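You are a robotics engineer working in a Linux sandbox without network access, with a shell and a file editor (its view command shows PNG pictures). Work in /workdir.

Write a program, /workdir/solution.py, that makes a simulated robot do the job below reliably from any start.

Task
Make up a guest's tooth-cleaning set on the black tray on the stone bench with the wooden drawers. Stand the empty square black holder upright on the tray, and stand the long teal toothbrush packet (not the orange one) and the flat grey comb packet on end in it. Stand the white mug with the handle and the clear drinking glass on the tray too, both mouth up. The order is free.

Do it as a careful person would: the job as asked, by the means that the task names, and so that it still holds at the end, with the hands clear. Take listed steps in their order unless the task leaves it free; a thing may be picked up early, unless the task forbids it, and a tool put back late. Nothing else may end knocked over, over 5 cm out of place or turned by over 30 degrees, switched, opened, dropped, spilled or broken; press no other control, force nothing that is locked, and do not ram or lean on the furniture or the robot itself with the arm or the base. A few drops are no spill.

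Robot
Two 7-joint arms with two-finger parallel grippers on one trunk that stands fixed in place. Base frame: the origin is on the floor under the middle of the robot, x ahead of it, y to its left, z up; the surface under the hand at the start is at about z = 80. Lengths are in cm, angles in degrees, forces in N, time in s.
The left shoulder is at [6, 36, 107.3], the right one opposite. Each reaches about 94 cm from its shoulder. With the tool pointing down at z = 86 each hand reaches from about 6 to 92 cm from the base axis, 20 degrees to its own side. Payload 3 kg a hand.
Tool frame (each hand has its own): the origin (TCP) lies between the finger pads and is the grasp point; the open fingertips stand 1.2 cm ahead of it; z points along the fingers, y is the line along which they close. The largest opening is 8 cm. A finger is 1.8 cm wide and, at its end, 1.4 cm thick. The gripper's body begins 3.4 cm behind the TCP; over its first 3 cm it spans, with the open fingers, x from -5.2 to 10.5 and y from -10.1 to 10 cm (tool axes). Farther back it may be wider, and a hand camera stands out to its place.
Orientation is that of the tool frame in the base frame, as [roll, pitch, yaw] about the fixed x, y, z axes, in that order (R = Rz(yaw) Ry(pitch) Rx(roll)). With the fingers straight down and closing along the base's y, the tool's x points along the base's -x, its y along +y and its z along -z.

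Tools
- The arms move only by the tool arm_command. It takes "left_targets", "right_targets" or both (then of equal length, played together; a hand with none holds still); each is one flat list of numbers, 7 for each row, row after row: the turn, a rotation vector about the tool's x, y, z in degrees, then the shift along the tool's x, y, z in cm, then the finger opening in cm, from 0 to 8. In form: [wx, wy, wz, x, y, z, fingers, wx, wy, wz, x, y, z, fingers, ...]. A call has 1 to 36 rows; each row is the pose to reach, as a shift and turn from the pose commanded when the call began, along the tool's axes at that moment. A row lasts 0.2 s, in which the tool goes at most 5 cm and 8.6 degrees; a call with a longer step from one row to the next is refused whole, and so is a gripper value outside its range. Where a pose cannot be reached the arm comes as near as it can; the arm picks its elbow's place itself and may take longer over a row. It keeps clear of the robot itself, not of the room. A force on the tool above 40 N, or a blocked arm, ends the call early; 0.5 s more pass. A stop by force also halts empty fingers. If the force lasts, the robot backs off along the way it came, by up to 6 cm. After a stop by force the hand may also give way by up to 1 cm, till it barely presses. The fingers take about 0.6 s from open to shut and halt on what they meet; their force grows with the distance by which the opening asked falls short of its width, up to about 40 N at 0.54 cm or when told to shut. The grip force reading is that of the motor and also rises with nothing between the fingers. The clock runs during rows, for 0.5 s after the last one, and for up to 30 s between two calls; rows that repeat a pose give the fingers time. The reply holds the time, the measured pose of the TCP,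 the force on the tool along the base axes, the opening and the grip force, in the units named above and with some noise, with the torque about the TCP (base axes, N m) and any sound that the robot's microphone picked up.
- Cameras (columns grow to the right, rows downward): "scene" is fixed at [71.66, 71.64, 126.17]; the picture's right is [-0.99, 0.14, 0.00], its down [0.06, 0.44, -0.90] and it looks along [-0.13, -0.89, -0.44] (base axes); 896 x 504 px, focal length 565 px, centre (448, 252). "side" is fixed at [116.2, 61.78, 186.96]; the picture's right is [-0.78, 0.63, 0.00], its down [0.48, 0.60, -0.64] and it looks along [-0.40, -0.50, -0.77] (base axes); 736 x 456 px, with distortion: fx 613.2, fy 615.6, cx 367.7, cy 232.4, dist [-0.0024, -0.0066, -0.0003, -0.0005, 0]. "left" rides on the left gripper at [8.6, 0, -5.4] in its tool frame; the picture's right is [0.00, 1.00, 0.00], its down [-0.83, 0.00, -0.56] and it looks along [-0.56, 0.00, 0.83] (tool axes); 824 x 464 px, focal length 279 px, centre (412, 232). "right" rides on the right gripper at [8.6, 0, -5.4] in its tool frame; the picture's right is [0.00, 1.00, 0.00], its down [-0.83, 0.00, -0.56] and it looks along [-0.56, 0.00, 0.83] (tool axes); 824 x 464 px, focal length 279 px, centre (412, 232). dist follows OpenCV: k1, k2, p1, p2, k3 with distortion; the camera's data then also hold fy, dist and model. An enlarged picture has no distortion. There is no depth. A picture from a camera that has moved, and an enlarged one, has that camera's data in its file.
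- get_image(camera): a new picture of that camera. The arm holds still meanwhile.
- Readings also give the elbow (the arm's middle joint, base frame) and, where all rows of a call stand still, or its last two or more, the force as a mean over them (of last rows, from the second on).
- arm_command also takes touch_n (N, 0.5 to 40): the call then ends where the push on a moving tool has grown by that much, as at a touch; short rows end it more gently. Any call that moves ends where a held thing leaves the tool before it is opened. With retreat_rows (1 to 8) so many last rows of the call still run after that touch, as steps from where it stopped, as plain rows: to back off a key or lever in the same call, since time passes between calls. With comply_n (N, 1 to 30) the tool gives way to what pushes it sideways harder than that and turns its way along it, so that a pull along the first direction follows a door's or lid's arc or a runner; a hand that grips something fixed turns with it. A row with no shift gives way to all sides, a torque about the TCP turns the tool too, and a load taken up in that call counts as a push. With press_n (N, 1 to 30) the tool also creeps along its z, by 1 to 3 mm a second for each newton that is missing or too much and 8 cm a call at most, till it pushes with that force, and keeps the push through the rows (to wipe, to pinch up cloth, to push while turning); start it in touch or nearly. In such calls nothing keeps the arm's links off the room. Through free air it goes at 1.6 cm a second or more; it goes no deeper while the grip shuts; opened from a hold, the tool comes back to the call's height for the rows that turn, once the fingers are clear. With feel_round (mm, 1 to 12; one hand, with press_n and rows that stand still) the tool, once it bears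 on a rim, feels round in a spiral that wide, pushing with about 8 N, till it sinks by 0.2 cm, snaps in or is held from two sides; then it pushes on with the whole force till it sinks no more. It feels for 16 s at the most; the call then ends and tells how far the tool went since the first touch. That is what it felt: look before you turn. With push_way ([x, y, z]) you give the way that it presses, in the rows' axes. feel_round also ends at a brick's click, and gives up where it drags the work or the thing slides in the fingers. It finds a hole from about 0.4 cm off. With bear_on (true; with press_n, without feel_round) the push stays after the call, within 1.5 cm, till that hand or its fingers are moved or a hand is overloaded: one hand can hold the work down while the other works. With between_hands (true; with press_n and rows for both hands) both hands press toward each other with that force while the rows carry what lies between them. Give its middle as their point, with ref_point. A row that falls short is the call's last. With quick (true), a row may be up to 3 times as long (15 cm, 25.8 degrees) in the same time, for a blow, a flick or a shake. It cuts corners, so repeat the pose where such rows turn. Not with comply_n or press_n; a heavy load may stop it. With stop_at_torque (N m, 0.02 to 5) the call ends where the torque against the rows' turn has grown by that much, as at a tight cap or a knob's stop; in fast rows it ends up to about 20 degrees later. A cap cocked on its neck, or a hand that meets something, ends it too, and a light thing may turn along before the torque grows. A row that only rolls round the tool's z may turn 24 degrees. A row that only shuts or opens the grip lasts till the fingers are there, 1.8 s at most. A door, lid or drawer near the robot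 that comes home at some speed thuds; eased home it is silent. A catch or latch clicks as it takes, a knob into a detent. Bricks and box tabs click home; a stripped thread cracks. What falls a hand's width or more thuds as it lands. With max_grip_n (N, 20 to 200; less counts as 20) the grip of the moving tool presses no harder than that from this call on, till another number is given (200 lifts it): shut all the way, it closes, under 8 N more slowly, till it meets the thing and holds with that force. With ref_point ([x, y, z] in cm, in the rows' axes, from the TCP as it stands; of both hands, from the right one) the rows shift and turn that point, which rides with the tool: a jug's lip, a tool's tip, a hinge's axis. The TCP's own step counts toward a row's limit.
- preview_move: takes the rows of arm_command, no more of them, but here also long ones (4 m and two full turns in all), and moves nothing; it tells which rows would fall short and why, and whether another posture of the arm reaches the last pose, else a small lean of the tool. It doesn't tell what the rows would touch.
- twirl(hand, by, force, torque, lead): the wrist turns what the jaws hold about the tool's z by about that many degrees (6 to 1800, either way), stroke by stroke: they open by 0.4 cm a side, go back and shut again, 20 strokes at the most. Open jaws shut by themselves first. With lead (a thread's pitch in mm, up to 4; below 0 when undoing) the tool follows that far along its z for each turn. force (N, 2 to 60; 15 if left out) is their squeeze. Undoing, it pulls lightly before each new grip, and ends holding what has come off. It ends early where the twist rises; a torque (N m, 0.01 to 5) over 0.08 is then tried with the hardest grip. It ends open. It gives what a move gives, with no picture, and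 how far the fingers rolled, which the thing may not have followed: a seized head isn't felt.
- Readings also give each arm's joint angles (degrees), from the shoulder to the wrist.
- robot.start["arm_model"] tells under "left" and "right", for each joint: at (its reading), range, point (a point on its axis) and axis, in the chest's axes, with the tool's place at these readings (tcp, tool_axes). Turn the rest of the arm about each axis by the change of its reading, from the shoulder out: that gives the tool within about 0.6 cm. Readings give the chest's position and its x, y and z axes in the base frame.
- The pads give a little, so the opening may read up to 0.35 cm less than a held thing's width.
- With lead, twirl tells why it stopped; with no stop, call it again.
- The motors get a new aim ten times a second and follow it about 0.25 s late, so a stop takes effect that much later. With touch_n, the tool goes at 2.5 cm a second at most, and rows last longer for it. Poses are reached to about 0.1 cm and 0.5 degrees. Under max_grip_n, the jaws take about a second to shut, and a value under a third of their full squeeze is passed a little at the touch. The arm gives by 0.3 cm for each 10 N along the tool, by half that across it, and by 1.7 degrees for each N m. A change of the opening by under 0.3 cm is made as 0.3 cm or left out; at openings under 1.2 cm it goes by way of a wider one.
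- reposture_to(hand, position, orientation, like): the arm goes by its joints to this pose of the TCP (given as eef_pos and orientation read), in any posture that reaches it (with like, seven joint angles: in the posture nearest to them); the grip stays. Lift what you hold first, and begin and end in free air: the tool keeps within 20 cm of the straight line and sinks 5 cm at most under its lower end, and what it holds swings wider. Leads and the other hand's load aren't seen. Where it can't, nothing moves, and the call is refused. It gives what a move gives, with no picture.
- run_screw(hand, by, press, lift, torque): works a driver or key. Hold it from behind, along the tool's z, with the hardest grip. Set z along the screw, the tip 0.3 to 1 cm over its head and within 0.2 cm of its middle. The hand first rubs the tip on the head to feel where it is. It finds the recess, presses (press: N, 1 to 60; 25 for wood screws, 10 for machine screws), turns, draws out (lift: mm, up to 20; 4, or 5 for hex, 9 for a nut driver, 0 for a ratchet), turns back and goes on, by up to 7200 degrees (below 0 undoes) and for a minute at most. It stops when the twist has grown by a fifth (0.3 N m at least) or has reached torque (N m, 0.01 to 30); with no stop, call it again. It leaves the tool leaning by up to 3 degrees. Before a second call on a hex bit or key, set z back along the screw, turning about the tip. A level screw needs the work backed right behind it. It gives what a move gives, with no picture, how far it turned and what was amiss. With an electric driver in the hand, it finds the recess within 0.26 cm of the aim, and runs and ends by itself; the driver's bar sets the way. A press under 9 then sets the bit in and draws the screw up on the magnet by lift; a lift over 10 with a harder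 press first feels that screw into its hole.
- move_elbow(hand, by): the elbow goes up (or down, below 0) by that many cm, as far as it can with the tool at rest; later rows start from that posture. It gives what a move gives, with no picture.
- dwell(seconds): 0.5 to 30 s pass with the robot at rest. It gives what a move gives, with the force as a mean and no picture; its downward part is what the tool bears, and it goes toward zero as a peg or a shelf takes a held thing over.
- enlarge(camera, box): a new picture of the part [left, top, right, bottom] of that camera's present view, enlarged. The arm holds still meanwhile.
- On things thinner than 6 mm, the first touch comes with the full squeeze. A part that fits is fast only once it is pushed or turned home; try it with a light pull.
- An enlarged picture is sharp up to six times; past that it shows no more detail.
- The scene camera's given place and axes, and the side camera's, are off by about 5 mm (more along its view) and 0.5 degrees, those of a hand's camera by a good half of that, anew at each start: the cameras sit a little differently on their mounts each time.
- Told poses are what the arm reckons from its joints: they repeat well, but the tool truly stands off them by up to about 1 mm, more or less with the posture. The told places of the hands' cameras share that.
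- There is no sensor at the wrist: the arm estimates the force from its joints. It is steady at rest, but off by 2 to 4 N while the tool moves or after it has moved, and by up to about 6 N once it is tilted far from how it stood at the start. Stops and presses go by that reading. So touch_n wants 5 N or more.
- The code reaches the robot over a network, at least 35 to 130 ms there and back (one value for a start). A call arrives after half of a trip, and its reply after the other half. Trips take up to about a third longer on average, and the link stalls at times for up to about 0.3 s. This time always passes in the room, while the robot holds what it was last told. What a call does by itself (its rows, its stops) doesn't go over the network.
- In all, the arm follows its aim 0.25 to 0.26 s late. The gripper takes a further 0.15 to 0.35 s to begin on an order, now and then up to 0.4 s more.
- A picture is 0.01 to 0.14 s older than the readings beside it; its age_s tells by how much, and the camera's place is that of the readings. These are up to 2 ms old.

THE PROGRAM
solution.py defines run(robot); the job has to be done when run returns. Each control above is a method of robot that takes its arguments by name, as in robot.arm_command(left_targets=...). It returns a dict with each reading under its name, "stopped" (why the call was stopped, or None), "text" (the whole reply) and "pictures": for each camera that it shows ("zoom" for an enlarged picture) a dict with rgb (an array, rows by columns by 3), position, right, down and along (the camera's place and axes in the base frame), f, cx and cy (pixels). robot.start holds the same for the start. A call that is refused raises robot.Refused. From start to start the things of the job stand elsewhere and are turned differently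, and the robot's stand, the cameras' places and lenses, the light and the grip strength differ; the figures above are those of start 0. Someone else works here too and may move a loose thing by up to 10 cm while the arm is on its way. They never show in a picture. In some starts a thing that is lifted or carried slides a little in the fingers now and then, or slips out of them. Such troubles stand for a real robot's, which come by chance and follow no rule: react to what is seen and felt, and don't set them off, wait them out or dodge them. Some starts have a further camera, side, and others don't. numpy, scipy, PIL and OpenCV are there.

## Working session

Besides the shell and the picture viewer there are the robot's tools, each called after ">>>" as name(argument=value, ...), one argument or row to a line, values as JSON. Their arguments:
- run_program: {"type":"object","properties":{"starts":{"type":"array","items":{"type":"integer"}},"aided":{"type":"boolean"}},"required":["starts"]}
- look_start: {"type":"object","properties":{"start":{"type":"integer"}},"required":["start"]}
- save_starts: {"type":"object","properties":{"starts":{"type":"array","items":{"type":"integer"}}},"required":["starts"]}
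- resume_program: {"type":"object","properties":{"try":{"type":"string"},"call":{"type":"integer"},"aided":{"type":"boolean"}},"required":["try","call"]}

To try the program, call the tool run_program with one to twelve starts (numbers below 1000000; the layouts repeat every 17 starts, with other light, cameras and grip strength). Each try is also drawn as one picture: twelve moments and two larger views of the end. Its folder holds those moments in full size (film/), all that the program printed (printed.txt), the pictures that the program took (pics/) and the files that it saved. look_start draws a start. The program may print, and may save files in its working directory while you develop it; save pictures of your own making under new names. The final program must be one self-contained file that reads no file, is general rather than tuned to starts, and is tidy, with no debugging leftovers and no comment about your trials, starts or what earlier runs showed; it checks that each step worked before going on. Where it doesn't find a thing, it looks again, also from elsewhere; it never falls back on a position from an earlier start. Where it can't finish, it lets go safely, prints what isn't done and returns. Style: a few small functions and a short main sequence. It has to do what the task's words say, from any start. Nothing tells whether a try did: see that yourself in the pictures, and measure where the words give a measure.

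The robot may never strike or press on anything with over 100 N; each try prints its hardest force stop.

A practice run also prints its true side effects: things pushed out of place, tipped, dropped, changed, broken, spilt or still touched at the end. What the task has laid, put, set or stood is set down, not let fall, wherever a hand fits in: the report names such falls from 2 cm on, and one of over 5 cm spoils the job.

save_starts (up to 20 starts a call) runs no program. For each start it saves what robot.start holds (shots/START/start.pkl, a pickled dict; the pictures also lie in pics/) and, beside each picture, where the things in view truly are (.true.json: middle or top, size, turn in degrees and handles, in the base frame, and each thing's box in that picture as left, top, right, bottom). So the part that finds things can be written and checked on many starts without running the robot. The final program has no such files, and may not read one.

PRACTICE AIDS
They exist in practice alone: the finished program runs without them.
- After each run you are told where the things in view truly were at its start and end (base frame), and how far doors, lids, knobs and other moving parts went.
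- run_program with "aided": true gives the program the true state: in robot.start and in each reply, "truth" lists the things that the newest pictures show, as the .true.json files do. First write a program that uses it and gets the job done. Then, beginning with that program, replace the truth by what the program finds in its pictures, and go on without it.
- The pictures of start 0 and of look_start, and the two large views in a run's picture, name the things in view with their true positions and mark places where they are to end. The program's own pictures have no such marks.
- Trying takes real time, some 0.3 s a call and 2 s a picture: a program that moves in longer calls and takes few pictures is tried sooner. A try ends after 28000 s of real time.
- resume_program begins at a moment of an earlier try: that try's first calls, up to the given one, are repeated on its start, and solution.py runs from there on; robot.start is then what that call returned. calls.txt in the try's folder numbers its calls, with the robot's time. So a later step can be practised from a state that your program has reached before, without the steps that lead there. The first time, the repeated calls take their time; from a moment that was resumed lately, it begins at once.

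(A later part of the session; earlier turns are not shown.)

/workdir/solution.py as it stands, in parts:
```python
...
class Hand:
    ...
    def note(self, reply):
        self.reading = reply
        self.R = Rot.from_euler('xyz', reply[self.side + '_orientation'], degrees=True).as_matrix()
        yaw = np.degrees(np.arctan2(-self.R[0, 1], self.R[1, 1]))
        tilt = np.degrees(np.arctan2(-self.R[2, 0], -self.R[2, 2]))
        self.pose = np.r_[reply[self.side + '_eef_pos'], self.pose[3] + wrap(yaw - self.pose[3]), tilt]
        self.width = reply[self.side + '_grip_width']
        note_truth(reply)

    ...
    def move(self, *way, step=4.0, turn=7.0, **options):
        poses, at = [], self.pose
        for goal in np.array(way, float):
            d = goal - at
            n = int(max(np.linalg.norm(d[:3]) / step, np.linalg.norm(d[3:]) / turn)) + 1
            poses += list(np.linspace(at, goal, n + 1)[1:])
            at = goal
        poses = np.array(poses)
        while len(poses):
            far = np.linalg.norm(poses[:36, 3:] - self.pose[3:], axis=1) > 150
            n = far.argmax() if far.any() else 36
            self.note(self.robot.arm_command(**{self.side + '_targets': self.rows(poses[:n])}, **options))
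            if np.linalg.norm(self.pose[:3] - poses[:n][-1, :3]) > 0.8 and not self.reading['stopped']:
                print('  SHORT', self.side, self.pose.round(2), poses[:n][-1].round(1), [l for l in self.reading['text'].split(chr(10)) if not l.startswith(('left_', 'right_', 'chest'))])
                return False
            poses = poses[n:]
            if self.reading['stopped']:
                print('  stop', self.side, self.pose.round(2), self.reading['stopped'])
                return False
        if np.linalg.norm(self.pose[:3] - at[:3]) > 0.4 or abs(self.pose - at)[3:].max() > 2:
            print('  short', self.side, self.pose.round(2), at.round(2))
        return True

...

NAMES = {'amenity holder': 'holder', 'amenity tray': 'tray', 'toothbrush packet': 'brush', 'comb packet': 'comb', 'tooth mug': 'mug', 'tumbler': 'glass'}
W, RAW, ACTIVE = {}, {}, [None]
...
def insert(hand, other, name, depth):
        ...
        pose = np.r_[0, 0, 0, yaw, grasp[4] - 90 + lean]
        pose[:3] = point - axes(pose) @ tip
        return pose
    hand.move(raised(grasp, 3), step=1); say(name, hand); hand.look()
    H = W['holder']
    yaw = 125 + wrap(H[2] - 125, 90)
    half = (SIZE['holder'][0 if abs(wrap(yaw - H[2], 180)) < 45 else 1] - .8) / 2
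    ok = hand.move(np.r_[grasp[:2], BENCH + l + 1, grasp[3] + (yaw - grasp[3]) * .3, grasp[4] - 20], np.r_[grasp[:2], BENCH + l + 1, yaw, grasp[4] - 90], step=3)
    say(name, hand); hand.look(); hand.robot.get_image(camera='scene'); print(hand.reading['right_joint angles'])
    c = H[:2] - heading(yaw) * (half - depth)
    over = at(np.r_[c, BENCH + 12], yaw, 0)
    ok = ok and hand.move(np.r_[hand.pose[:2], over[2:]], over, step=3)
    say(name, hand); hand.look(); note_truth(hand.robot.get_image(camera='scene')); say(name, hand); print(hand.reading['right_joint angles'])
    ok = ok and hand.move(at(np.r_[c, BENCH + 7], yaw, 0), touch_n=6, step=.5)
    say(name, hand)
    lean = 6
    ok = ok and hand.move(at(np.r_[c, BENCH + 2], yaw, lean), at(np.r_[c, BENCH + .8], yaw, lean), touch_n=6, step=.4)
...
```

View /workdir/dev/m1.png

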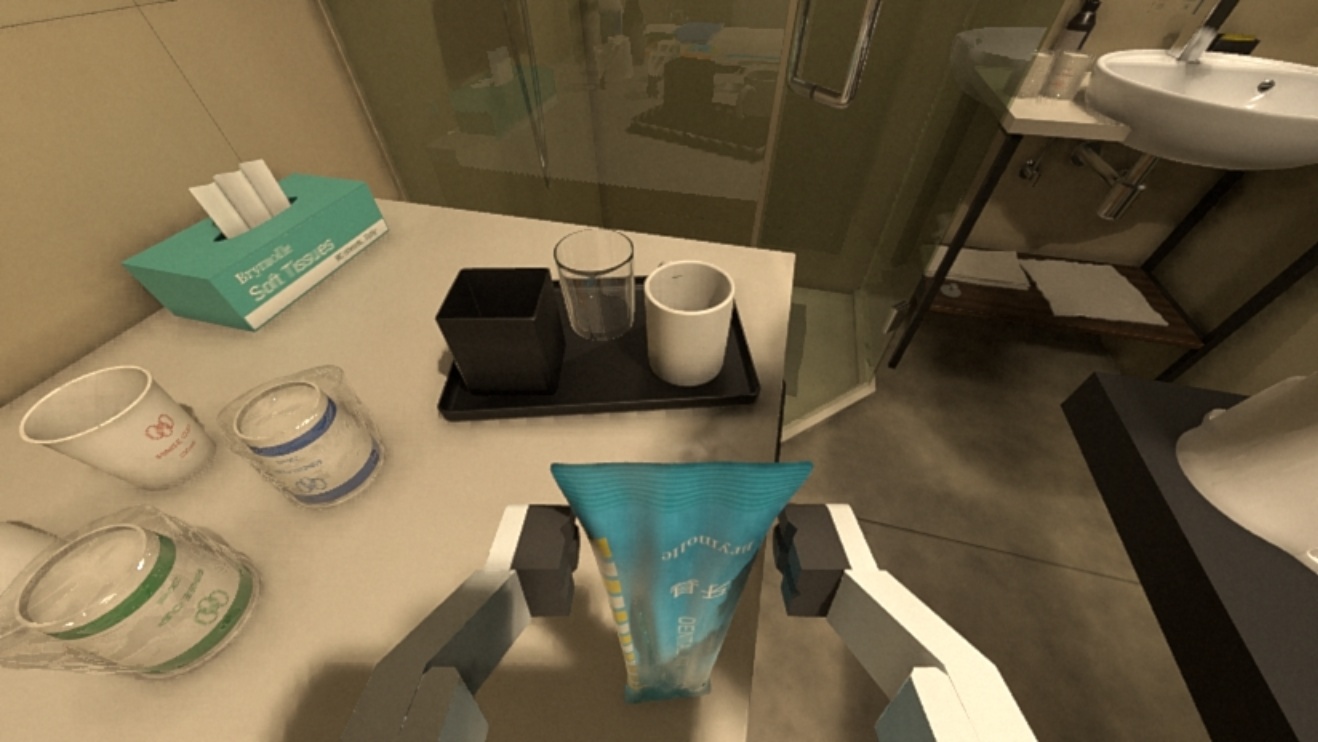

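```bash
cd /workdir; cat > dev/p1_head.py <<'E'
"""Make up a tooth-cleaning set: holder, mug and glass on the tray, two packets on end in the holder.

A hand's pose is (x, y, z, yaw, tilt): fingers down, tilted towards the heading `yaw`.
A thing's place is (x, y, z, yaw, pitch, spin) of its middle, the angles about z, y and z again.
Lengths are in cm and angles in degrees, in the base frame.
"""
from itertools import product

import cv2
import numpy as np
from scipy import ndimage
from scipy.spatial.transform import Rotation

BENCH = 80.0
TRAY_FLOOR = 0.4
SIZE = {  # length, width, height
    'tray': (30.0, 20.0, 1.8), 'holder': (8.4, 7.5, 9.7), 'mug': (7.8, 7.8, 9.5),
    'glass': (7.8, 7.8, 9.2), 'toothbrush': (22.8, 4.7, 1.4), 'comb': (19.0, 3.6, 0.6)}
WALL = {'holder': 0.4, 'mug': 0.5, 'glass': 0.25}
CUPS, VESSELS, PACKETS = ('mug', 'glass'), ('mug', 'glass', 'holder'), ('toothbrush', 'comb')
HANDLE_REACH = 7.7
SLOTS = np.array([(8.1, -3.2), (0.0, 3.6), (-8.5, -3.6)])  # on the tray; the holder takes the first

SHOULDER = {'left': np.array([6, 36, 107.3]), 'right': np.array([6, -36, 107.3])}
TWIST = {'left': (-190, 100), 'right': (-100, 190)}
PARK = {'left': (45, 52, 114, 0, 0), 'right': (50, -38, 114, 0, 0)}
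SAFE_Z = 110.0
CARRY_HEIGHTS = (4.3, 12.0)
PINCH_OPENING = 3.0
END_GRIP, END_TILT = 2.5, 14.0  # how far from its end and how slanted a packet is taken to stand it up
LEAN = 8.0
RNG = np.random.default_rng(0)


# ---------------------------------------------------------------- geometry

def wrap(angle, period=360):
    return (angle + period / 2) % period - period / 2


def heading(yaw):
    return np.stack([np.cos(np.radians(yaw)), np.sin(np.radians(yaw))], -1)


def turned(xy, yaw):
    xy, (c, s) = np.asarray(xy), np.moveaxis(heading(yaw), -1, 0)
    return np.stack([c * xy[..., 0] - s * xy[..., 1], s * xy[..., 0] + c * xy[..., 1]], -1)


def grid(*ranges):
    return np.stack(np.meshgrid(*ranges, indexing='ij'), -1).reshape(-1, len(ranges)).astype(float)


def columns(*values):
    return np.stack(np.broadcast_arrays(*values), -1).astype(float)


def norm(vectors):
    return np.linalg.norm(vectors, axis=-1)


def axes(pose):
    """Rotation matrices of hand poses or of things' places."""
    pose = np.asarray(pose, float)
    angles = pose[..., 3:] if pose.shape[-1] == 6 else columns(pose[..., 3], 180 - pose[..., 4], 0)
    return Rotation.from_euler('ZYZ', angles.reshape(-1, 3), degrees=True).as_matrix().reshape(*angles.shape, 3)


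def to_base(pose, points):
    return np.asarray(points) @ np.swapaxes(axes(pose), -1, -2) + np.asarray(pose)[..., None, :3]


def raised(pose, dz):
    pose = np.array(pose, float)
    pose[..., 2] += dz
    return pose


def carried(pose, start, goal):
    """The hand's pose once the thing that it holds has gone from one place to another."""
    turn = goal[..., 3] - start[3]
    x, y = np.moveaxis(goal[..., :2] + turned(pose[..., :2] - start[:2], turn), -1, 0)
    return columns(x, y, pose[..., 2] + goal[..., 2] - start[2], pose[..., 3] + turn, pose[..., 4])


def sampled(way, count):
    """Points along the legs of one or many ways."""
    share = np.linspace(0, 1, count)[:, None]
    points = way[..., :-1, None, :] * (1 - share) + way[..., 1:, None, :] * share
    return points.reshape(*way.shape[:-2], -1, way.shape[-1])


def resting(name, x, y, yaw, floor=0.0):
    return columns(x, y, BENCH + floor + SIZE[name][2] / 2, yaw, 0, 0)


def footprint(name):
    """Points round the thing's underside, in its own frame."""
    length, width, height = SIZE[name]
    if name in CUPS:
        xy = length / 2 * heading(np.arange(0, 360, 30))
        xy = np.vstack([xy, [[HANDLE_REACH, 0]]]) if name == 'mug' else xy
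    else:
        xy = grid(np.linspace(-length / 2, length / 2, int(length / 4) + 1), [-width / 2, 0, width / 2])
    return columns(*xy.T, -height / 2)


def hand_points(opening=None):
    """Points on the front of the gripper's body and its camera, or with an opening on the fingertips."""
    if opening is not None:
        sides = opening / 2 + np.array([0, 1.4])
        return grid([-0.9, 0.9], np.r_[sides, -sides], [1.2])
    return np.vstack([grid(np.linspace(-5.2, 5.2, 4), np.linspace(-10, 10, 7), [-3.4]),
                      grid([8, 10.5], [-2.5, 2.5], [-3.4])])


def spare_reach(side, poses):
    """How much farther the arm could stretch; negative also where the wrist cannot turn that far."""
    along_tool = axes(poses)[..., 2]
    flange = poses[..., :3] - 20.7 * along_tool - SHOULDER[side]
    along = (flange * along_tool).sum(-1)
    stretch = np.hypot(along, np.sqrt(norm(flange) ** 2 - along ** 2) - 8.8)
    twist = poses[..., 3] - np.degrees(np.arctan2(flange[..., 1], flange[..., 0]))
    return np.minimum(70.5 - stretch, np.minimum(twist - TWIST[side][0], TWIST[side][1] - twist))


# ---------------------------------------------------------------- one arm

class Hand:
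    def __init__(self, robot, side):
        self.robot, self.side, self.opening, self.pose = robot, side, 8.0, np.zeros(5)
        self.home_joints = robot.start[side + '_joint angles']
        self.read(robot.start)

    def read(self, reply):
        self.axes = Rotation.from_euler('xyz', reply[self.side + '_orientation'], degrees=True).as_matrix()
        yaw = np.degrees(np.arctan2(-self.axes[0, 1], self.axes[1, 1]))
        tilt = np.degrees(np.arctan2(-self.axes[2, 0], -self.axes[2, 2]))
        self.pose = np.r_[reply[self.side + '_eef_pos'], self.pose[3] + wrap(yaw - self.pose[3]), tilt]
        self.width, self.stopped = reply[self.side + '_grip_width'], reply['stopped']

    def command(self, rows, **options):
        self.read(self.robot.arm_command(**{self.side + '_targets': np.ravel(rows).tolist()}, **options))

    def move(self, *way, step=4.0, turn=7.0, **options):
        """Go through the poses in straight lines; true if the hand got to the last one."""
        poses = [self.pose]
        for goal in np.array(way, float):
            change = goal - poses[-1]
            count = int(max(norm(change[:3]) / step, norm(change[3:]) / turn)) + 1
            poses += list(np.linspace(poses[-1], goal, count + 1)[1:])
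        poses = np.array(poses[1:])
        while len(poses):
            count = int(np.cumprod(norm(poses[:36, 3:] - self.pose[3:]) < 150).sum())
            now, poses = poses[:count], poses[count:]
            turns = Rotation.from_matrix(self.axes.T @ axes(now)).as_rotvec(degrees=True)
            shifts = (now[:, :3] - self.pose[:3]) @ self.axes
            self.command(np.c_[turns, shifts, np.full(count, self.opening)], **options)
            miss = self.pose - now[-1]
            if self.stopped or norm(miss[:3]) > 0.7 or norm(miss[3:]) > 1.5:
                return False
        return True

    def travel(self, pose):
        """Go up, across and down, drawing the hand in where the arm is too short at that height."""
        pose = np.array(pose, float)
        way = np.array([self.pose, pose])
        way[:, 2] = np.maximum(way[:, 2], SAFE_Z)
        way = sampled(way, 4)
        inward = SHOULDER[self.side][:2] - way[:, :2]
        way[:, :2] += inward / norm(inward)[:, None] * np.clip(-1.2 * spare_reach(self.side, way), 0, 12)[:, None]
        return self.move(*way, pose)

    def lower(self, pose, step=0.3):
        """Feel the way down to the pose; returns how far above it the hand came to rest."""
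        for touch in (6, 8, 8):
            before = self.pose[2]
            self.move(pose, step=step, touch_n=touch)
            if self.pose[2] - pose[2] < 0.6 or before - self.pose[2] < 0.35:
                break
        return self.pose[2] - pose[2]

    def grip(self, opening):
        self.opening = opening
        self.command([0, 0, 0, 0, 0, 0, opening])

    def park(self):
        if norm(self.pose - PARK[self.side]) > 2 and not self.travel(PARK[self.side]):
            self.read(self.robot.reposture_to(hand=self.side, position=list(PARK[self.side][:3]),
                                              orientation=[180, 0, 180], like=self.home_joints))
            self.pose[3] = wrap(self.pose[3])

E
cat > dev/p3_plan.py <<'E'
# ---------------------------------------------------------------- planning

def wall_grasps(scene, name):
    """Poses that pinch a vessel's wall from above, each with a merit."""
    place, (length, width, height) = scene.places[name], SIZE[name]
    around = {'holder': np.arange(0, 360, 90), 'mug': np.arange(45, 316, 15), 'glass': np.arange(0, 360, 15)}[name]
    around, flip, tilt = grid(around, np.arange(-810, 811, 180), [0, 12, -12, 24, -24, 36, -36]).T
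    radius = np.where(around % 180 == 0, length, width) / 2 - WALL[name] / 2
    x, y = (place[:2] + radius[:, None] * heading(place[3] + around)).T
    slant = np.radians(abs(tilt))
    depth = np.minimum(1.4, 3.4 / np.cos(slant) - 4.3 * np.tan(slant) - 0.4)
    poses = columns(x, y, place[2] + height / 2 - depth, place[3] + around + flip, tilt)
    return poses, -abs(tilt) / 10


def edge_grasps(place, name, offsets, tilt):
    """Poses that take a flat packet by its long edges, low or, beside a thinner thing, high up."""
    height = SIZE[name][2]
    offset, flip, lift = grid(offsets, np.arange(-720, 721, 180), [0.05, 0.8] if height > 1 else [0.05]).T
    x, y = (place[:2] + offset[:, None] * heading(place[3] + flip)).T
    tip = 1.2 * np.cos(np.radians(tilt)) + 0.9 * np.sin(np.radians(tilt))
    poses = columns(x, y, place[2] - height / 2 + lift + tip, place[3] + flip, tilt)
    return poses, -abs(offset) / 8 - lift


def opening_for(name):
    return SIZE[name][1] + 1.6 if name in PACKETS else PINCH_OPENING


def pose_merit(scene, name, side, poses):
    """Room and reach that the open hand has at these poses; minus infinity where they are too little."""
    body = scene.gap(to_base(poses, hand_points()), name)
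    tips = scene.gap(to_base(poses, hand_points(opening_for(name))), name)
    reach = np.minimum(spare_reach(side, poses), spare_reach(side, raised(poses, 9)))
    merit = np.minimum(body, 3) / 2 + np.minimum(tips, 1.2) * 2 + np.minimum(reach, 3) / 3 - abs(poses[..., 3]) / 200
    return np.where((body > 0.6) & (tips > 0.2) & (reach > 0), merit, -np.inf)


def best_first(options, merits, count):
    order = np.argsort(-merits)[:count]
    return options[order[np.isfinite(merits[order])]], merits[order[np.isfinite(merits[order])]]


def find_route(scene, name, side, grasp, start, goal, height):
    """The shortest clear way, as places of the thing, at that height over the bench; or None."""
    count = 300
    ends = np.array([start, goal])
    ends[:, 2] = BENCH + height + SIZE[name][2] / 2
    share = np.sort(RNG.uniform(size=(count, 2, 1)), axis=1)
    detour = RNG.normal(size=(count, 2, 6)) * np.linspace(0, 1, count)[:, None, None] * (12, 12, 0, 30, 0, 0)
    ways = np.tile(ends[[0, 0, 1, 1]], (count, 1, 1))
    ways[:, 1:3] = ends[0] + share * (ends[1] - ends[0]) + detour
    places = sampled(ways, 12)
    poses = carried(grasp, start, places)
    room = scene.gap(np.concatenate([to_base(places, footprint(name)), to_base(poses, hand_points())], -2), name)
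    from_ends = norm((places[..., None, :4] - ends[:, :4]) * (1, 1, 0, 0.1))
    wanted = np.minimum(2.0, (room[0, [0, -1]] - 0.3 + 0.15 * from_ends).min(-1))
    over_bench = places[..., 0] >= min(scene.front + 6, *ends[:, 0]) - 0.01
    clear = ((room >= wanted) & over_bench & (spare_reach(side, poses) > -0.5)).all(1)
    lengths = norm(np.diff(ways[..., :4], axis=1) * (1, 1, 0, 0.1)).sum(1)
    return ways[clear][lengths[clear].argmin()] if clear.any() else None


def plan_carry(scene, name, side, goals, goal_merits, height):
    """A grasp, a goal and the way between them for that hand; or None."""
    start = scene.places[name]
    span = SIZE[name][0] / 2 - 2
    grasps, merits = wall_grasps(scene, name) if name in VESSELS else edge_grasps(start, name, np.linspace(-span, span, 13), 0)
    grasps, merits = best_first(grasps, merits + pose_merit(scene, name, side, grasps), 80)
    if not len(grasps) or not len(goals):
        return None
    period = 360 if name == 'mug' else 180
    goals = np.concatenate([goals + (0, 0, 0, turn, 0, 0) for turn in np.arange(-720, 721, period)])
    merit = np.resize(goal_merits, len(goals)) - abs(goals[:, 3] - start[3]) / 90
    goals, merit = best_first(goals, merit, 120)
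    merit = merit + merits[:, None] + pose_merit(scene, name, side, carried(grasps[:, None], start, goals))
    pairs, _ = best_first(grid(range(len(grasps)), range(len(goals))).astype(int), merit.ravel(), 30)
    for i, j in pairs[::6]:
        way = find_route(scene, name, side, grasps[i], start, goals[j], height)
        if way is not None:
            return grasps[i], way, goals[j]
    return None


def tip_poses(tip, targets):
    """Hand poses that bring a held packet's tip (tool frame) to targets (x, y, z, yaw, tilt)."""
    poses = np.array(targets, float)
    poses[..., :3] -= axes(poses) @ tip
    return poses


def insertion(scene, name, yaw, upright):
    """Targets for the tip: over the holder, inside it, and on its floor, leaning on the rim.

    The first packet leans away from the hand and the second towards it, so they do not meet.
    """
    holder = scene.places['holder']
    inside = SIZE['holder'][int(abs(wrap(yaw - holder[3], 180)) > 45)] / 2 - WALL['holder']
    side = 1 if set(PACKETS) & scene.standing - {name} else -1
    offset = side * (inside - SIZE[name][2] / 2 - 9.3 * np.tan(np.radians(LEAN)))
    x, y = holder[:2] + offset * heading(yaw)
    floor = holder[2] - SIZE['holder'][2] / 2 + WALL['holder']
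    return np.array([(x, y, floor + 11.5, yaw, upright), (x, y, floor + 2.5, yaw, upright),
                     (x, y, floor + 0.8, yaw, upright - side * LEAN), (x, y, floor, yaw, upright - side * LEAN)])


def arm_gap(scene, poses, skip):
    """Room round the gripper's body and the wrist behind it."""
    wrist = poses[..., :3] - 20.7 * axes(poses)[..., 2]
    inward = SHOULDER['right'] - wrist
    wrist = raised(wrist + 7 * inward / norm(inward)[..., None], -11)
    under_wrist = wrist[..., None, :] + grid([-5, 0, 5], [-5, 0, 5], [0])
    return scene.gap(np.concatenate([to_base(poses, hand_points()), under_wrist], -2), skip)


def insertion_merit(scene, name, yaw):
    tip = (SIZE[name][0] - END_GRIP) * np.array([-np.cos(np.radians(END_TILT)), 0, np.sin(np.radians(END_TILT))])
    poses = tip_poses(tip, insertion(scene, name, yaw, END_TILT - 90))
    reach, room = spare_reach('right', poses).min(), arm_gap(scene, poses, name).min()
    across = abs(wrap(yaw - scene.places['holder'][3], 180)) > 45
    return min(reach, 4) / 2 + min(room, 3) + across - abs(yaw - 120) / 30 if reach > -0.5 and room > 0 else -np.inf


def insertion_yaw(scene):
    """From which side of the holder the right hand comes with the packets."""
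    yaws = 120 + wrap(scene.places['holder'][3] - 120, 90) + np.array([0, -90, 90])
    return max(yaws, key=lambda yaw: insertion_merit(scene, 'toothbrush', yaw))


def plan_standing(scene, name, place):
    """A grasp at the packet's end, its tip in the tool frame and the way to stand it up; or None."""
    length = SIZE[name][0]
    grasps, merits = edge_grasps(place, name, [END_GRIP - length / 2], END_TILT)
    yaw = insertion_yaw(scene)
    merits = merits + pose_merit(scene, name, 'right', grasps) - abs(grasps[:, 3] - yaw) / 60
    over = insertion(scene, name, yaw, END_TILT - 90)[0]
    spots = columns(*(over[:2] + turned(grid([18, 23, 28], [-16, -8, 0, 8]), yaw)).T, BENCH + 3, *over[3:])
    for grasp in best_first(grasps, merits, 3)[0]:
        end = np.r_[place[:2] + length / 2 * heading(grasp[3]), place[2]]
        tip = (end - grasp[:3]) @ axes(grasp)
        lifted = np.r_[end[:2], end[2] + 3, grasp[3:]]
        ways = sampled(np.stack([np.broadcast_to(lifted, spots.shape), spots], 1), 12)
        poses = tip_poses(tip, ways)
        packet = to_base(poses, np.linspace(0, 1, 5)[:, None] * tip) - (0, 0, 1)
        room = np.minimum(scene.gap(packet, name) - 2, arm_gap(scene, poses, name))
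        beyond = tip_poses(tip, np.c_[spots[:, :2], np.tile(over[2:], (len(spots), 1))])
        reach = np.minimum(spare_reach('right', poses).min(1), spare_reach('right', beyond))
        bare = scene.bare_room(spots[:, None, :3], name)
        merit = np.minimum(bare, 12) + np.minimum(room.min(1), 2) - norm(spots[:, :2] - end[:2]) / 20
        good, _ = best_first(poses, np.where((room.min(1) > 0.3) & (reach > 0) & (bare > 3), merit, -np.inf), 1)
        if len(good):
            return grasp, tip, good[0]
    return None


def relay_spots(scene, name):
    """Bare places on the bench from which the right hand can do the rest, with their merits."""
    start = scene.places[name]
    yaws = np.arange(0, 180, 30) if name in PACKETS else [start[3]]
    spots = resting(name, *grid(np.arange(6, 30, 2) + scene.front, np.arange(-30, 24, 2), yaws).T)
    room = scene.bare_room(to_base(spots, footprint(name)), name)
    far = np.maximum(norm(spots[:, :2] - SHOULDER['right'][:2]) - 70, 0)
    merits = np.minimum(room, 7) / 2 - far / 4 - norm(spots[:, :2] - start[:2]) / 40
    spots, merits = best_first(spots, np.where((room > 2.5) & (norm(spots[:, :2] - start[:2]) > 3), merits, -np.inf), 150)
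    if name in PACKETS:
        usable = list(islice((i for i, spot in enumerate(spots) if plan_standing(scene, name, spot)), 10))
        return spots[usable], merits[usable]
    return spots[:30], merits[:30]


def choose_slots(scene):
    """Zigzag places on the tray (in its frame): the holder nearest to the packets, no cup over the edge."""
    tray = scene.places['tray']

    def merit(slots):
        xy = tray[:2] + turned(slots, tray[3])
        return xy[0, 1] - 0.5 * xy[0, 0] - 3 * max(0, scene.front + 3 - xy[:, 0].min())

    slots = max((SLOTS * mirror for mirror in product((1, -1), repeat=2)), key=merit)
    nearer, farther = sorted(CUPS, key=lambda cup: norm(scene.places[cup][:2] - tray[:2]))
    return {nearer: slots[2], farther: slots[1], 'holder': slots[0]}


def slot_goals(scene, name):
    """The vessel's slot with every turn that keeps it inside the tray and off the others' slots."""
    tray = scene.places['tray']
    yaws = np.arange(0, 360, 10)
    goals = resting(name, *(tray[:2] + turned(scene.slots[name], tray[3])), yaws, TRAY_FLOOR)
    rim = turned(to_base(goals, footprint(name))[..., :2] - tray[:2], -tray[3])
    inside = (np.array(SIZE['tray'][:2]) / 2 - 1 - abs(rim)).min((1, 2))
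    others = np.array([slot for other, slot in scene.slots.items() if other != name])
    apart = norm(rim[:, :, None] - others).min((1, 2)) - 4.5
    merits = np.minimum(inside, 1.2) * 3 + np.minimum(apart, 2)
    if name == 'holder':
        merits -= abs(wrap(yaws - 30, 180)) / 40 + abs(wrap(yaws - 30, 90)) / 20
    return best_first(goals, np.where((inside > 0.3) & (apart > 0.5), merits, -np.inf), len(goals))


# ---------------------------------------------------------------- the steps

def take(scene, hand, name, grasp):
    """Come down on the thing, watching that it stays where it was, and shut the fingers on it."""
    planned = scene.places[name]
    hand.opening = opening_for(name)
    if not hand.travel(raised(grasp, 9 if name in VESSELS else 12)) or not scene.confirm(hand, name):
        return False
    if not hand.move(raised(carried(grasp, planned, scene.places[name]), 4.5)) or not scene.confirm(hand, name):
        return False
    if hand.lower(carried(grasp, planned, scene.places[name]), step=0.4) > 0.5:
        return False
    hand.grip(0)
    thickness = WALL[name] if name in VESSELS else SIZE[name][1]
    return hand.width > 0.1 and abs(hand.width - thickness) < 0.6


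def let_go(hand, name):
    hand.grip(opening_for(name) - 0.4 if name in VESSELS else opening_for(name))
    hand.move(raised(hand.pose, 4), step=1.5)


def carry(scene, hand, name, grasp, way, goal):
    """Pick the thing up, carry it low along the way and set it down at the goal."""
    planned = scene.places[name]
    if take(scene, hand, name, grasp):
        grasp, start = hand.pose, scene.places[name]
        way[0, [0, 1, 3]] = start[[0, 1, 3]]
        poses = carried(grasp, start, way)
        if hand.move(poses[0], step=1.0) and hand.move(*poses[1:], step=2.0, turn=5):
            scene.glance(hand, name)
            hand.lower(raised(carried(grasp, start, goal), -0.2))
            scene.places[name] = goal
        elif hand.width > 0.1:
            hand.lower(np.r_[hand.pose[:2], grasp[2], hand.pose[3:]])
    let_go(hand, name)


def stand_packet(scene, hand, name, grasp, tip, way):
    """Take the packet by one end, swing it upright and lower it into the holder."""
    if not take(scene, hand, name, grasp):
        return let_go(hand, name)
    grasp = hand.pose
    held = hand.move(raised(grasp, 3), step=1.0) and hand.move(*way[1:], step=3.0)
    if held:
        scene.glance(hand, name)
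        targets = insertion(scene, name, insertion_yaw(scene), END_TILT - 90)
        over, inside, leaning, down = tip_poses(tip, targets)
        held = hand.move(np.r_[hand.pose[:2], over[2:]], over, step=3.0)
    if held:
        scene.glance(hand, name)
        hand.lower(inside, step=0.5)
        hand.move(leaning, down, step=0.25, turn=1.5, touch_n=6)
        scene.glance(hand, name)
    hand.grip(opening_for(name))
    hand.move(hand.pose - np.r_[6 * hand.axes[:, 2], 0, 0], step=1.5)
    scene.glance(hand, name)


def next_move(scene, hands, names):
    """The step to take next, as a function and its arguments: finish a thing, or bring it nearer."""
    for height, name in product(CARRY_HEIGHTS, names):
        if name in PACKETS:
            plan = plan_standing(scene, name, scene.places[name])
        else:
            plan = plan_carry(scene, name, 'right', *slot_goals(scene, name), height)
        if plan:
            return stand_packet if name in PACKETS else carry, hands['right'], name, plan
        spots = relay_spots(scene, name)
        for side in ('left', 'right'):
            plan = plan_carry(scene, name, side, *spots, height)
            if plan:
                return carry, hands[side], name, plan
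    return None


def run(robot):
    hands = {side: Hand(robot, side) for side in SHOULDER}
    scene = Scene(hands)
    scene.survey()
    scene.slots = choose_slots(scene)
    for _ in range(16):
        left = scene.left_to_do()
        move = left and next_move(scene, hands, [name for name in left if name in VESSELS] or left)
        if not move:
            break
        step, hand, name, plan = move
        hands['left' if hand.side == 'right' else 'right'].park()
        step(scene, hand, name, *plan)
        scene.survey()
    for hand in hands.values():
        hand.park()
    print('Not done: ' + ', '.join(scene.left_to_do()) if scene.left_to_do() else 'The set is made up.')
E
sed -i 's/^from itertools import product/from itertools import islice, product/' dev/p1_head.py
cat > dev/p2_truth.py <<'E'
import pickle, json
NAMES = {'amenity holder': 'holder', 'amenity tray': 'tray', 'toothbrush packet': 'toothbrush', 'comb packet': 'comb', 'tooth mug': 'mug', 'tumbler': 'glass'}
STATIONS = [(58, 10, 113, 0, -5), (60, -16, 113, 0, -5), (60, -42, 113, 0, -5)]
LOG = open('log.txt', 'w')
def log(*a): print(*a, file=LOG, flush=True)
class Scene:
    def __init__(self, hands):
        self.hands, self.places, self.standing, self.raw, self.shots = hands, {}, set(), {}, []
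        self.robot = hands['left'].robot
        self.note(self.robot.start)
        self.front = 58 if self.places['toothbrush'][0] > 71 else 53
        self.yoff = self.places['toothbrush'][1]
    def note(self, reply):
        seen = set()
        for t in reply.get('truth', []):
            n = NAMES.get(t['name'])
            if n and 'centre' in t:
                if n == 'toothbrush' and t['centre'][0] > 92: continue
                c, yaw = np.array(t['centre']), t['yaw']
                if n == 'mug': c[:2] -= 1.9 * heading(yaw)
                if n in ('tray', 'toothbrush', 'comb'): yaw += 90
                if n in self.places: yaw = self.places[n][3] + wrap(yaw - self.places[n][3], 360 if n in CUPS else 180)
                if n in self.places and norm(self.places[n][:2] - c[:2]) > 1.5: log('  changed', n, self.places[n][:4].round(1), c.round(1), yaw, t['tilt'])
                self.places[n] = np.r_[c, yaw, 0, 0]; self.raw[n] = t; seen.add(n)
        return seen
    def shot(self, hand, tag):
        r = self.robot.get_image(camera=hand.side)
        seen = self.note(r) | self.note(self.robot.get_image(camera='scene'))
        pic = dict(r['pictures'][hand.side]); pic['rgb'] = cv2.imencode('.png', pic['rgb'])[1]
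        self.shots.append(dict(pic=pic, tag=tag, side=hand.side, pose=hand.pose, width=hand.width, seen=seen, places=dict(self.places), raw=dict(self.raw)))
        return seen
    def survey(self):
        self.hands['left'].park()
        hand = self.hands['right']; hand.opening = 8
        for s in STATIONS:
            if not hand.travel(s): log('  survey short', hand.pose.round(1))
            self.shot(hand, 'survey')
        self.standing = {n for n in PACKETS if 30 < self.raw[n]['tilt'] < 150 and norm(self.places[n][:2] - self.places['holder'][:2]) < 5}
        log('survey', {n: (t['centre'], t['yaw'], t['tilt']) for n, t in self.raw.items()})
        pickle.dump(self.shots, open('shots.pkl', 'wb'))
    def confirm(self, hand, name):
        before = self.places[name]
        seen = self.shot(hand, 'confirm ' + name)
        return name in seen and norm(before[:2] - self.places[name][:2]) < 1.2
    def glance(self, hand, name):
        seen = self.shot(hand, 'glance ' + name)
        t = self.raw[name]
        log('   glance', name, name in seen, t['centre'], t['tilt'], 'rel', ((np.array(t['centre']) - hand.pose[:3]) @ hand.axes).round(2), hand.width)
    def left_to_do(self):
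        tray = self.places['tray']
        return [n for n, s in self.slots.items() if norm(tray[:2] + turned(s, tray[3]) - self.places[n][:2]) > 1.3] + [n for n in PACKETS if n not in self.standing]
    def distances(self, points, skip):
        for name, place in self.places.items():
            if name == skip: continue
            length, width, height = SIZE[name]
            local = turned(points[..., :2] - place[:2], -place[3])
            if name in self.standing:
                yield norm(local) - 4, BENCH + length + 1
            elif name in CUPS:
                yield norm(local) - length / 2, place[2] + height / 2
                if name == 'mug':
                    yield norm(np.maximum(abs(local - (5.6, 0)) - (1.4, 0), 0)) - 0.7, place[2] + height / 2 - 0.5
            else:
                out = abs(local) - (length / 2, width / 2)
                yield norm(np.maximum(out, 0)) + np.minimum(out.max(-1), 0), place[2] + height / 2
    def clutter(self, points):
        return np.maximum(self.front + 31 - points[..., 0], np.minimum(self.yoff - 47 - points[..., 1], self.front + 42 - points[..., 0]))
    def gap(self, points, skip):
        c = self.clutter(points)
        gaps = [np.maximum(d, 2 * (points[..., 2] - top)) for d, top in self.distances(points, skip)]
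        return np.min(gaps + [np.maximum(c, 2 * (points[..., 2] - 89)), np.minimum(self.front + 45 - points[..., 0], points[..., 1] - (self.yoff - 96))], axis=0).min(-1)
    def bare_room(self, points, skip):
        return np.min([d for d, top in self.distances(points, skip)] + [self.clutter(points), points[..., 0] - self.front], axis=0).min(-1)

E
cat > dev/p9_debug.py <<'E'

_move, _next, _cmd, _take = Hand.move, next_move, Hand.command, take
def _m(self, *way, **k):
    ok = _move(self, *way, **k)
    if not ok: log('   move failed', self.side, self.pose.round(2), np.array(way[-1]).round(1), str(self.stopped)[:90], self.info)
    return ok
def _c(self, rows, **k):
    r = self.robot.arm_command(**{self.side + '_targets': np.ravel(rows).tolist()}, **k)
    self.time = r['time_s']
    self.info = [l[:150] for l in r['text'].split('\n') if not l.startswith(('left_', 'right_', 'chest')) and 'joints allow' not in l and 'stopped in' not in l]
    self.read(r)
def next_move(scene, hands, names):
    import time; t = time.time()
    m = _next(scene, hands, names)
    if m: log('STEP', m[0].__name__, m[1].side, m[2], 'grasp', m[3][0].round(1), 'goal', m[3][2].round(1).reshape(-1, m[3][2].shape[-1])[-1][:5], 'z', m[3][1].ravel()[2].round(1), f'{time.time()-t:.1f}s')
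    else: log('NO PLAN', names)
    return m
def take(scene, hand, name, grasp):
    ok = _take(scene, hand, name, grasp)
    log('   take', ok, hand.width, hand.time)
    return ok
Hand.move, Hand.command = _m, _c
E
cat dev/p1_head.py dev/p2_truth.py dev/p3_plan.py dev/p9_debug.py > solution.py
```

```text
(no output)
```

>>> run_program(
  starts=[17,19,29],
  aided=true,
)

```text
start 17: the program ran to its end; ended at 279 s after 235 calls; force stops 0; side effects: none; picture: runs/005_start17/film.png
truly, at the start (base frame, cm): amenity holder middle [81.0, 8.0, 84.8], turned -180.0 degrees; amenity tray top [76.3, -47.1, 80.3], turned -41.0 degrees; toothbrush packet middle [73.0, 24.0, 80.7], turned -90.0 degrees; spare amenity holder top [81.0, 8.0, 80.4], turned -180.0 degrees; comb packet middle [70.0, 16.0, 80.3], turned -90.0 degrees; tooth mug middle [80.4, -12.4, 84.7], turned 15.0 degrees; tumbler middle [62.8, -2.3, 84.6], turned 54.0 degrees; amenity tray middle [76.3, -47.1, 80.9], turned -41.0 degrees
truly, at the end (base frame, cm): amenity holder middle [81.0, 8.0, 84.8], turned -180.0 degrees; amenity tray top [76.3, -47.1, 80.3], turned -41.0 degrees; toothbrush packet middle [73.0, 24.0, 80.7], turned -90.0 degrees; spare amenity holder top [81.0, 8.0, 80.4], turned -180.0 degrees; comb packet middle [70.0, 16.0, 80.3], turned -90.0 degrees; tooth mug middle [80.4, -12.4, 84.7], turned 15.0 degrees; tumbler middle [62.8, -2.3, 84.6], turned 54.0 degrees; amenity tray middle [76.3, -47.1, 80.9], turned -41.0 degrees
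Not done: mug, glass, holder, toothbrush, comb

start 19: the program ran to its end; ended at 279 s after 235 calls; force stops 0; side effects: none; picture: runs/005_start19/film.png
truly, at the start (base frame, cm): amenity holder middle [76.0, 3.0, 84.8], turned 180.0 degrees; amenity tray top [64.7, -28.7, 80.3], turned 84.0 degrees; toothbrush packet middle [68.0, 19.0, 80.7], turned -90.0 degrees; spare amenity holder top [76.0, 3.0, 80.4], turned 180.0 degrees; comb packet middle [65.0, 13.5, 80.3], turned 89.0 degrees; tooth mug middle [74.2, -9.0, 84.7], turned 180.0 degrees; tumbler middle [61.6, 0.4, 84.6], turned 72.0 degrees; amenity tray middle [64.7, -28.7, 80.9], turned 84.0 degrees; blue-banded cup's bag middle [89.0, -23.1, 84.8]; blue-banded cup middle [89.0, -23.0, 84.2], turned 30.0 degrees
truly, at the end (base frame, cm): amenity holder middle [76.0, 3.0, 84.8], turned 180.0 degrees; amenity tray top [64.7, -28.7, 80.3], turned 84.0 degrees; toothbrush packet middle [68.0, 19.0, 80.7], turned -90.0 degrees; spare amenity holder top [76.0, 3.0, 80.4], turned 180.0 degrees; comb packet middle [65.0, 13.5, 80.3], turned 89.0 degrees; tooth mug middle [74.2, -9.0, 84.7], turned 180.0 degrees; tumbler middle [61.6, 0.4, 84.6], turned 72.0 degrees; amenity tray middle [64.7, -28.7, 80.9], turned 84.0 degrees
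Not done: mug, glass, holder, toothbrush, comb

start 29: the program ran to its end; ended at 280 s after 235 calls; force stops 0; side effects: none; picture: runs/005_start29/film.png
truly, at the start (base frame, cm): amenity holder middle [76.0, 13.0, 84.8], turned 180.0 degrees; amenity tray top [66.3, -33.4, 80.3], turned -103.0 degrees; toothbrush packet middle [64.5, 26.7, 80.7], turned -91.0 degrees; spare amenity holder top [76.0, 13.0, 80.4], turned 180.0 degrees; comb packet middle [65.0, 21.0, 80.3], turned -90.0 degrees; tooth mug middle [74.2, 1.0, 84.7], turned 180.0 degrees; tumbler middle [70.9, -11.8, 84.6], turned -1.0 degrees; amenity tray middle [66.3, -33.4, 80.9], turned -103.0 degrees; shower cap packet middle [88.0, 35.5, 80.5]; blue-banded cup's bag middle [89.0, -13.1, 84.8]; spare soap pump middle [103.5, 14.1, 98.4], slid to -0.0 (shut 0.0, open 1.3); toothbrush packet middle [94.0, 22.0, 80.7], turned -88.0 degrees; blue-banded cup middle [89.0, -13.0, 84.2], turned 30.0 degrees; green-banded cup's bag middle [90.0, -1.0, 84.8]; green-banded cup middle [90.0, -1.0, 84.2], turned 100.0 degrees; pump collar middle [104.0, 14.0, 88.5], turned -85.0 degrees
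truly, at the end (base frame, cm): amenity holder middle [76.0, 13.0, 84.8], turned 180.0 degrees; amenity tray top [66.3, -33.4, 80.3], turned -103.0 degrees; toothbrush packet middle [64.5, 26.7, 80.7], turned -91.0 degrees; spare amenity holder top [76.0, 13.0, 80.4], turned 180.0 degrees; comb packet middle [65.0, 21.0, 80.3], turned -90.0 degrees; tooth mug middle [74.2, 1.0, 84.7], turned 180.0 degrees; tumbler middle [70.9, -11.8, 84.6], turned -1.0 degrees; amenity tray middle [66.3, -33.4, 80.9], turned -103.0 degrees
truly, parts that move: spare soap pump slides from 0 (shut) to 13 (open) mm: -0 at the start, -0 to -0 on the way, -0 at the end
Not done: glass, mug, holder, toothbrush, comb
```

```bash
cd /workdir; ls; ls runs; head -c 3000 runs/005_start17/log.txt; ls runs/005_start17
```

```text
dev
pics
runs
shots
solution.py
start0
002_start3
003_start3
004_start0
004_start1
004_start2
004_start4
004_start5
004_start6
004_start7
004_start8
005_start17
005_start19
005_start29
survey {'holder': ([81.0, 8.0, 84.8], -180.0, 0), 'toothbrush': ([73.0, 24.0, 80.7], -90.0, 0), 'comb': ([70.0, 16.0, 80.3], -90.0, 0), 'mug': ([80.4, -12.4, 84.7], 15.0, 0), 'glass': ([62.8, -2.3, 84.6], 54.0, 0), 'tray': ([76.3, -47.1, 80.9], -41.0, 0)}
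STEP carry right mug grasp [ 78.6 -16.5  88.    0.    0. ] goal [ 68.  -51.2  85.2  50.    0. ] z 89.0 0.5s
   take False 3.01 17.6
survey {'holder': ([81.0, 8.0, 84.8], -180.0, 0), 'toothbrush': ([73.0, 24.0, 80.7], -90.0, 0), 'comb': ([70.0, 16.0, 80.3], -90.0, 0), 'mug': ([80.4, -12.4, 84.7], 15.0, 0), 'glass': ([62.8, -2.3, 84.6], 54.0, 0), 'tray': ([76.3, -47.1, 80.9], -41.0, 0)}
STEP carry right mug grasp [ 78.6 -16.5  88.    0.    0. ] goal [ 68.  -51.2  85.2  50.    0. ] z 89.0 0.4s
   take False 2.98 33.7
survey {'holder': ([81.0, 8.0, 84.8], -180.0, 0), 'toothbrush': ([73.0, 24.0, 80.7], -90.0, 0), 'comb': ([70.0, 16.0, 80.3], -90.0, 0), 'mug': ([80.4, -12.4, 84.7], 15.0, 0), 'glass': ([62.8, -2.3, 84.6], 54.0, 0), 'tray': ([76.3, -47.1, 80.9], -41.0, 0)}
STEP carry right mug grasp [ 78.6 -16.5  88.    0.    0. ] goal [ 68.  -51.2  85.2  50.    0. ] z 89.0 0.5s
   take False 3.03 50.1
survey {'holder': ([81.0, 8.0, 84.8], -180.0, 0), 'toothbrush': ([73.0, 24.0, 80.7], -90.0, 0), 'comb': ([70.0, 16.0, 80.3], -90.0, 0), 'mug': ([80.4, -12.4, 84.7], 15.0, 0), 'glass': ([62.8, -2.3, 84.6], 54.0, 0), 'tray': ([76.3, -47.1, 80.9], -41.0, 0)}
STEP carry right mug grasp [ 78.6 -16.5  88.    0.    0. ] goal [ 68.  -51.2  85.2  50.    0. ] z 89.0 0.4s
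   take False 2.95 66.1
survey {'holder': ([81.0, 8.0, 84.8], -180.0, 0), 'toothbrush': ([73.0, 24.0, 80.7], -90.0, 0), 'comb': ([70.0, 16.0, 80.3], -90.0, 0), 'mug': ([80.4, -12.4, 84.7], 15.0, 0), 'glass': ([62.8, -2.3, 84.6], 54.0, 0), 'tray': ([76.3, -47.1, 80.9], -41.0, 0)}
STEP carry right mug grasp [ 78.6 -16.5  88.    0.    0. ] goal [ 68.  -51.2  85.2  50.    0. ] z 89.0 0.4s
   take False 2.98 82.5
survey {'holder': ([81.0, 8.0, 84.8], -180.0, 0), 'toothbrush': ([73.0, 24.0, 80.7], -90.0, 0), 'comb': ([70.0, 16.0, 80.3], -90.0, 0), 'mug': ([80.4, -12.4, 84.7], 15.0, 0), 'glass': ([62.8, -2.3, 84.6], 54.0, 0), 'tray': ([76.3, -47.1, 80.9], -41.0, 0)}
STEP carry right mug grasp [ 78.6 -16.5  88.    0.    0. ] goal [ 68.  -51.2  85.2  50.    0. ] z 89.0 0.5s
   take False 2.98 99.1
survey {'holder': ([81.0, 8.0, 84.8], -180.0, 0), 'toothbrush': ([73.0, 24.0, 80.7], -90.0, 0), 'comb': ([70.0, 16.0, 80.3], -90.0, 0), 'mug': ([80.4, -12.4, 84.7], 15.0, 0), 'glass': ([62.8, -2.3, 84.6], 54.0, 0), 'tray': ([76.3, -47.1, 80.9], -41.0, 0)}
STEP carry right mug grasp [ 78.6 -16.5  88.    0.    0. ] goal [ 68.  -51.2  85.2  50.    0. ] z 89.0 0.4s
   take False 3.03 115.8
survey {'holder': ([81.0, 8.0, 84.8], -180.0, 0), 'toothbrush': ([73.0, 24.0, 80.7], -90.0, 0), 'comb': ([70.0, 16.0, 80.3], -90.0, 0), 'mug': ([80.4, -12.4, 84.7], 15.0, 0), 'glass': ([62.8, -2.3, 84.6], 54.0, 0), 'tray': ([76.3, -47.1, 80.9], -41.0, 0)}
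STEP carry right mug grasp calls.txt
film
film.png
log.txt
pics
printed.txt
shots.pkl
solution.py
```

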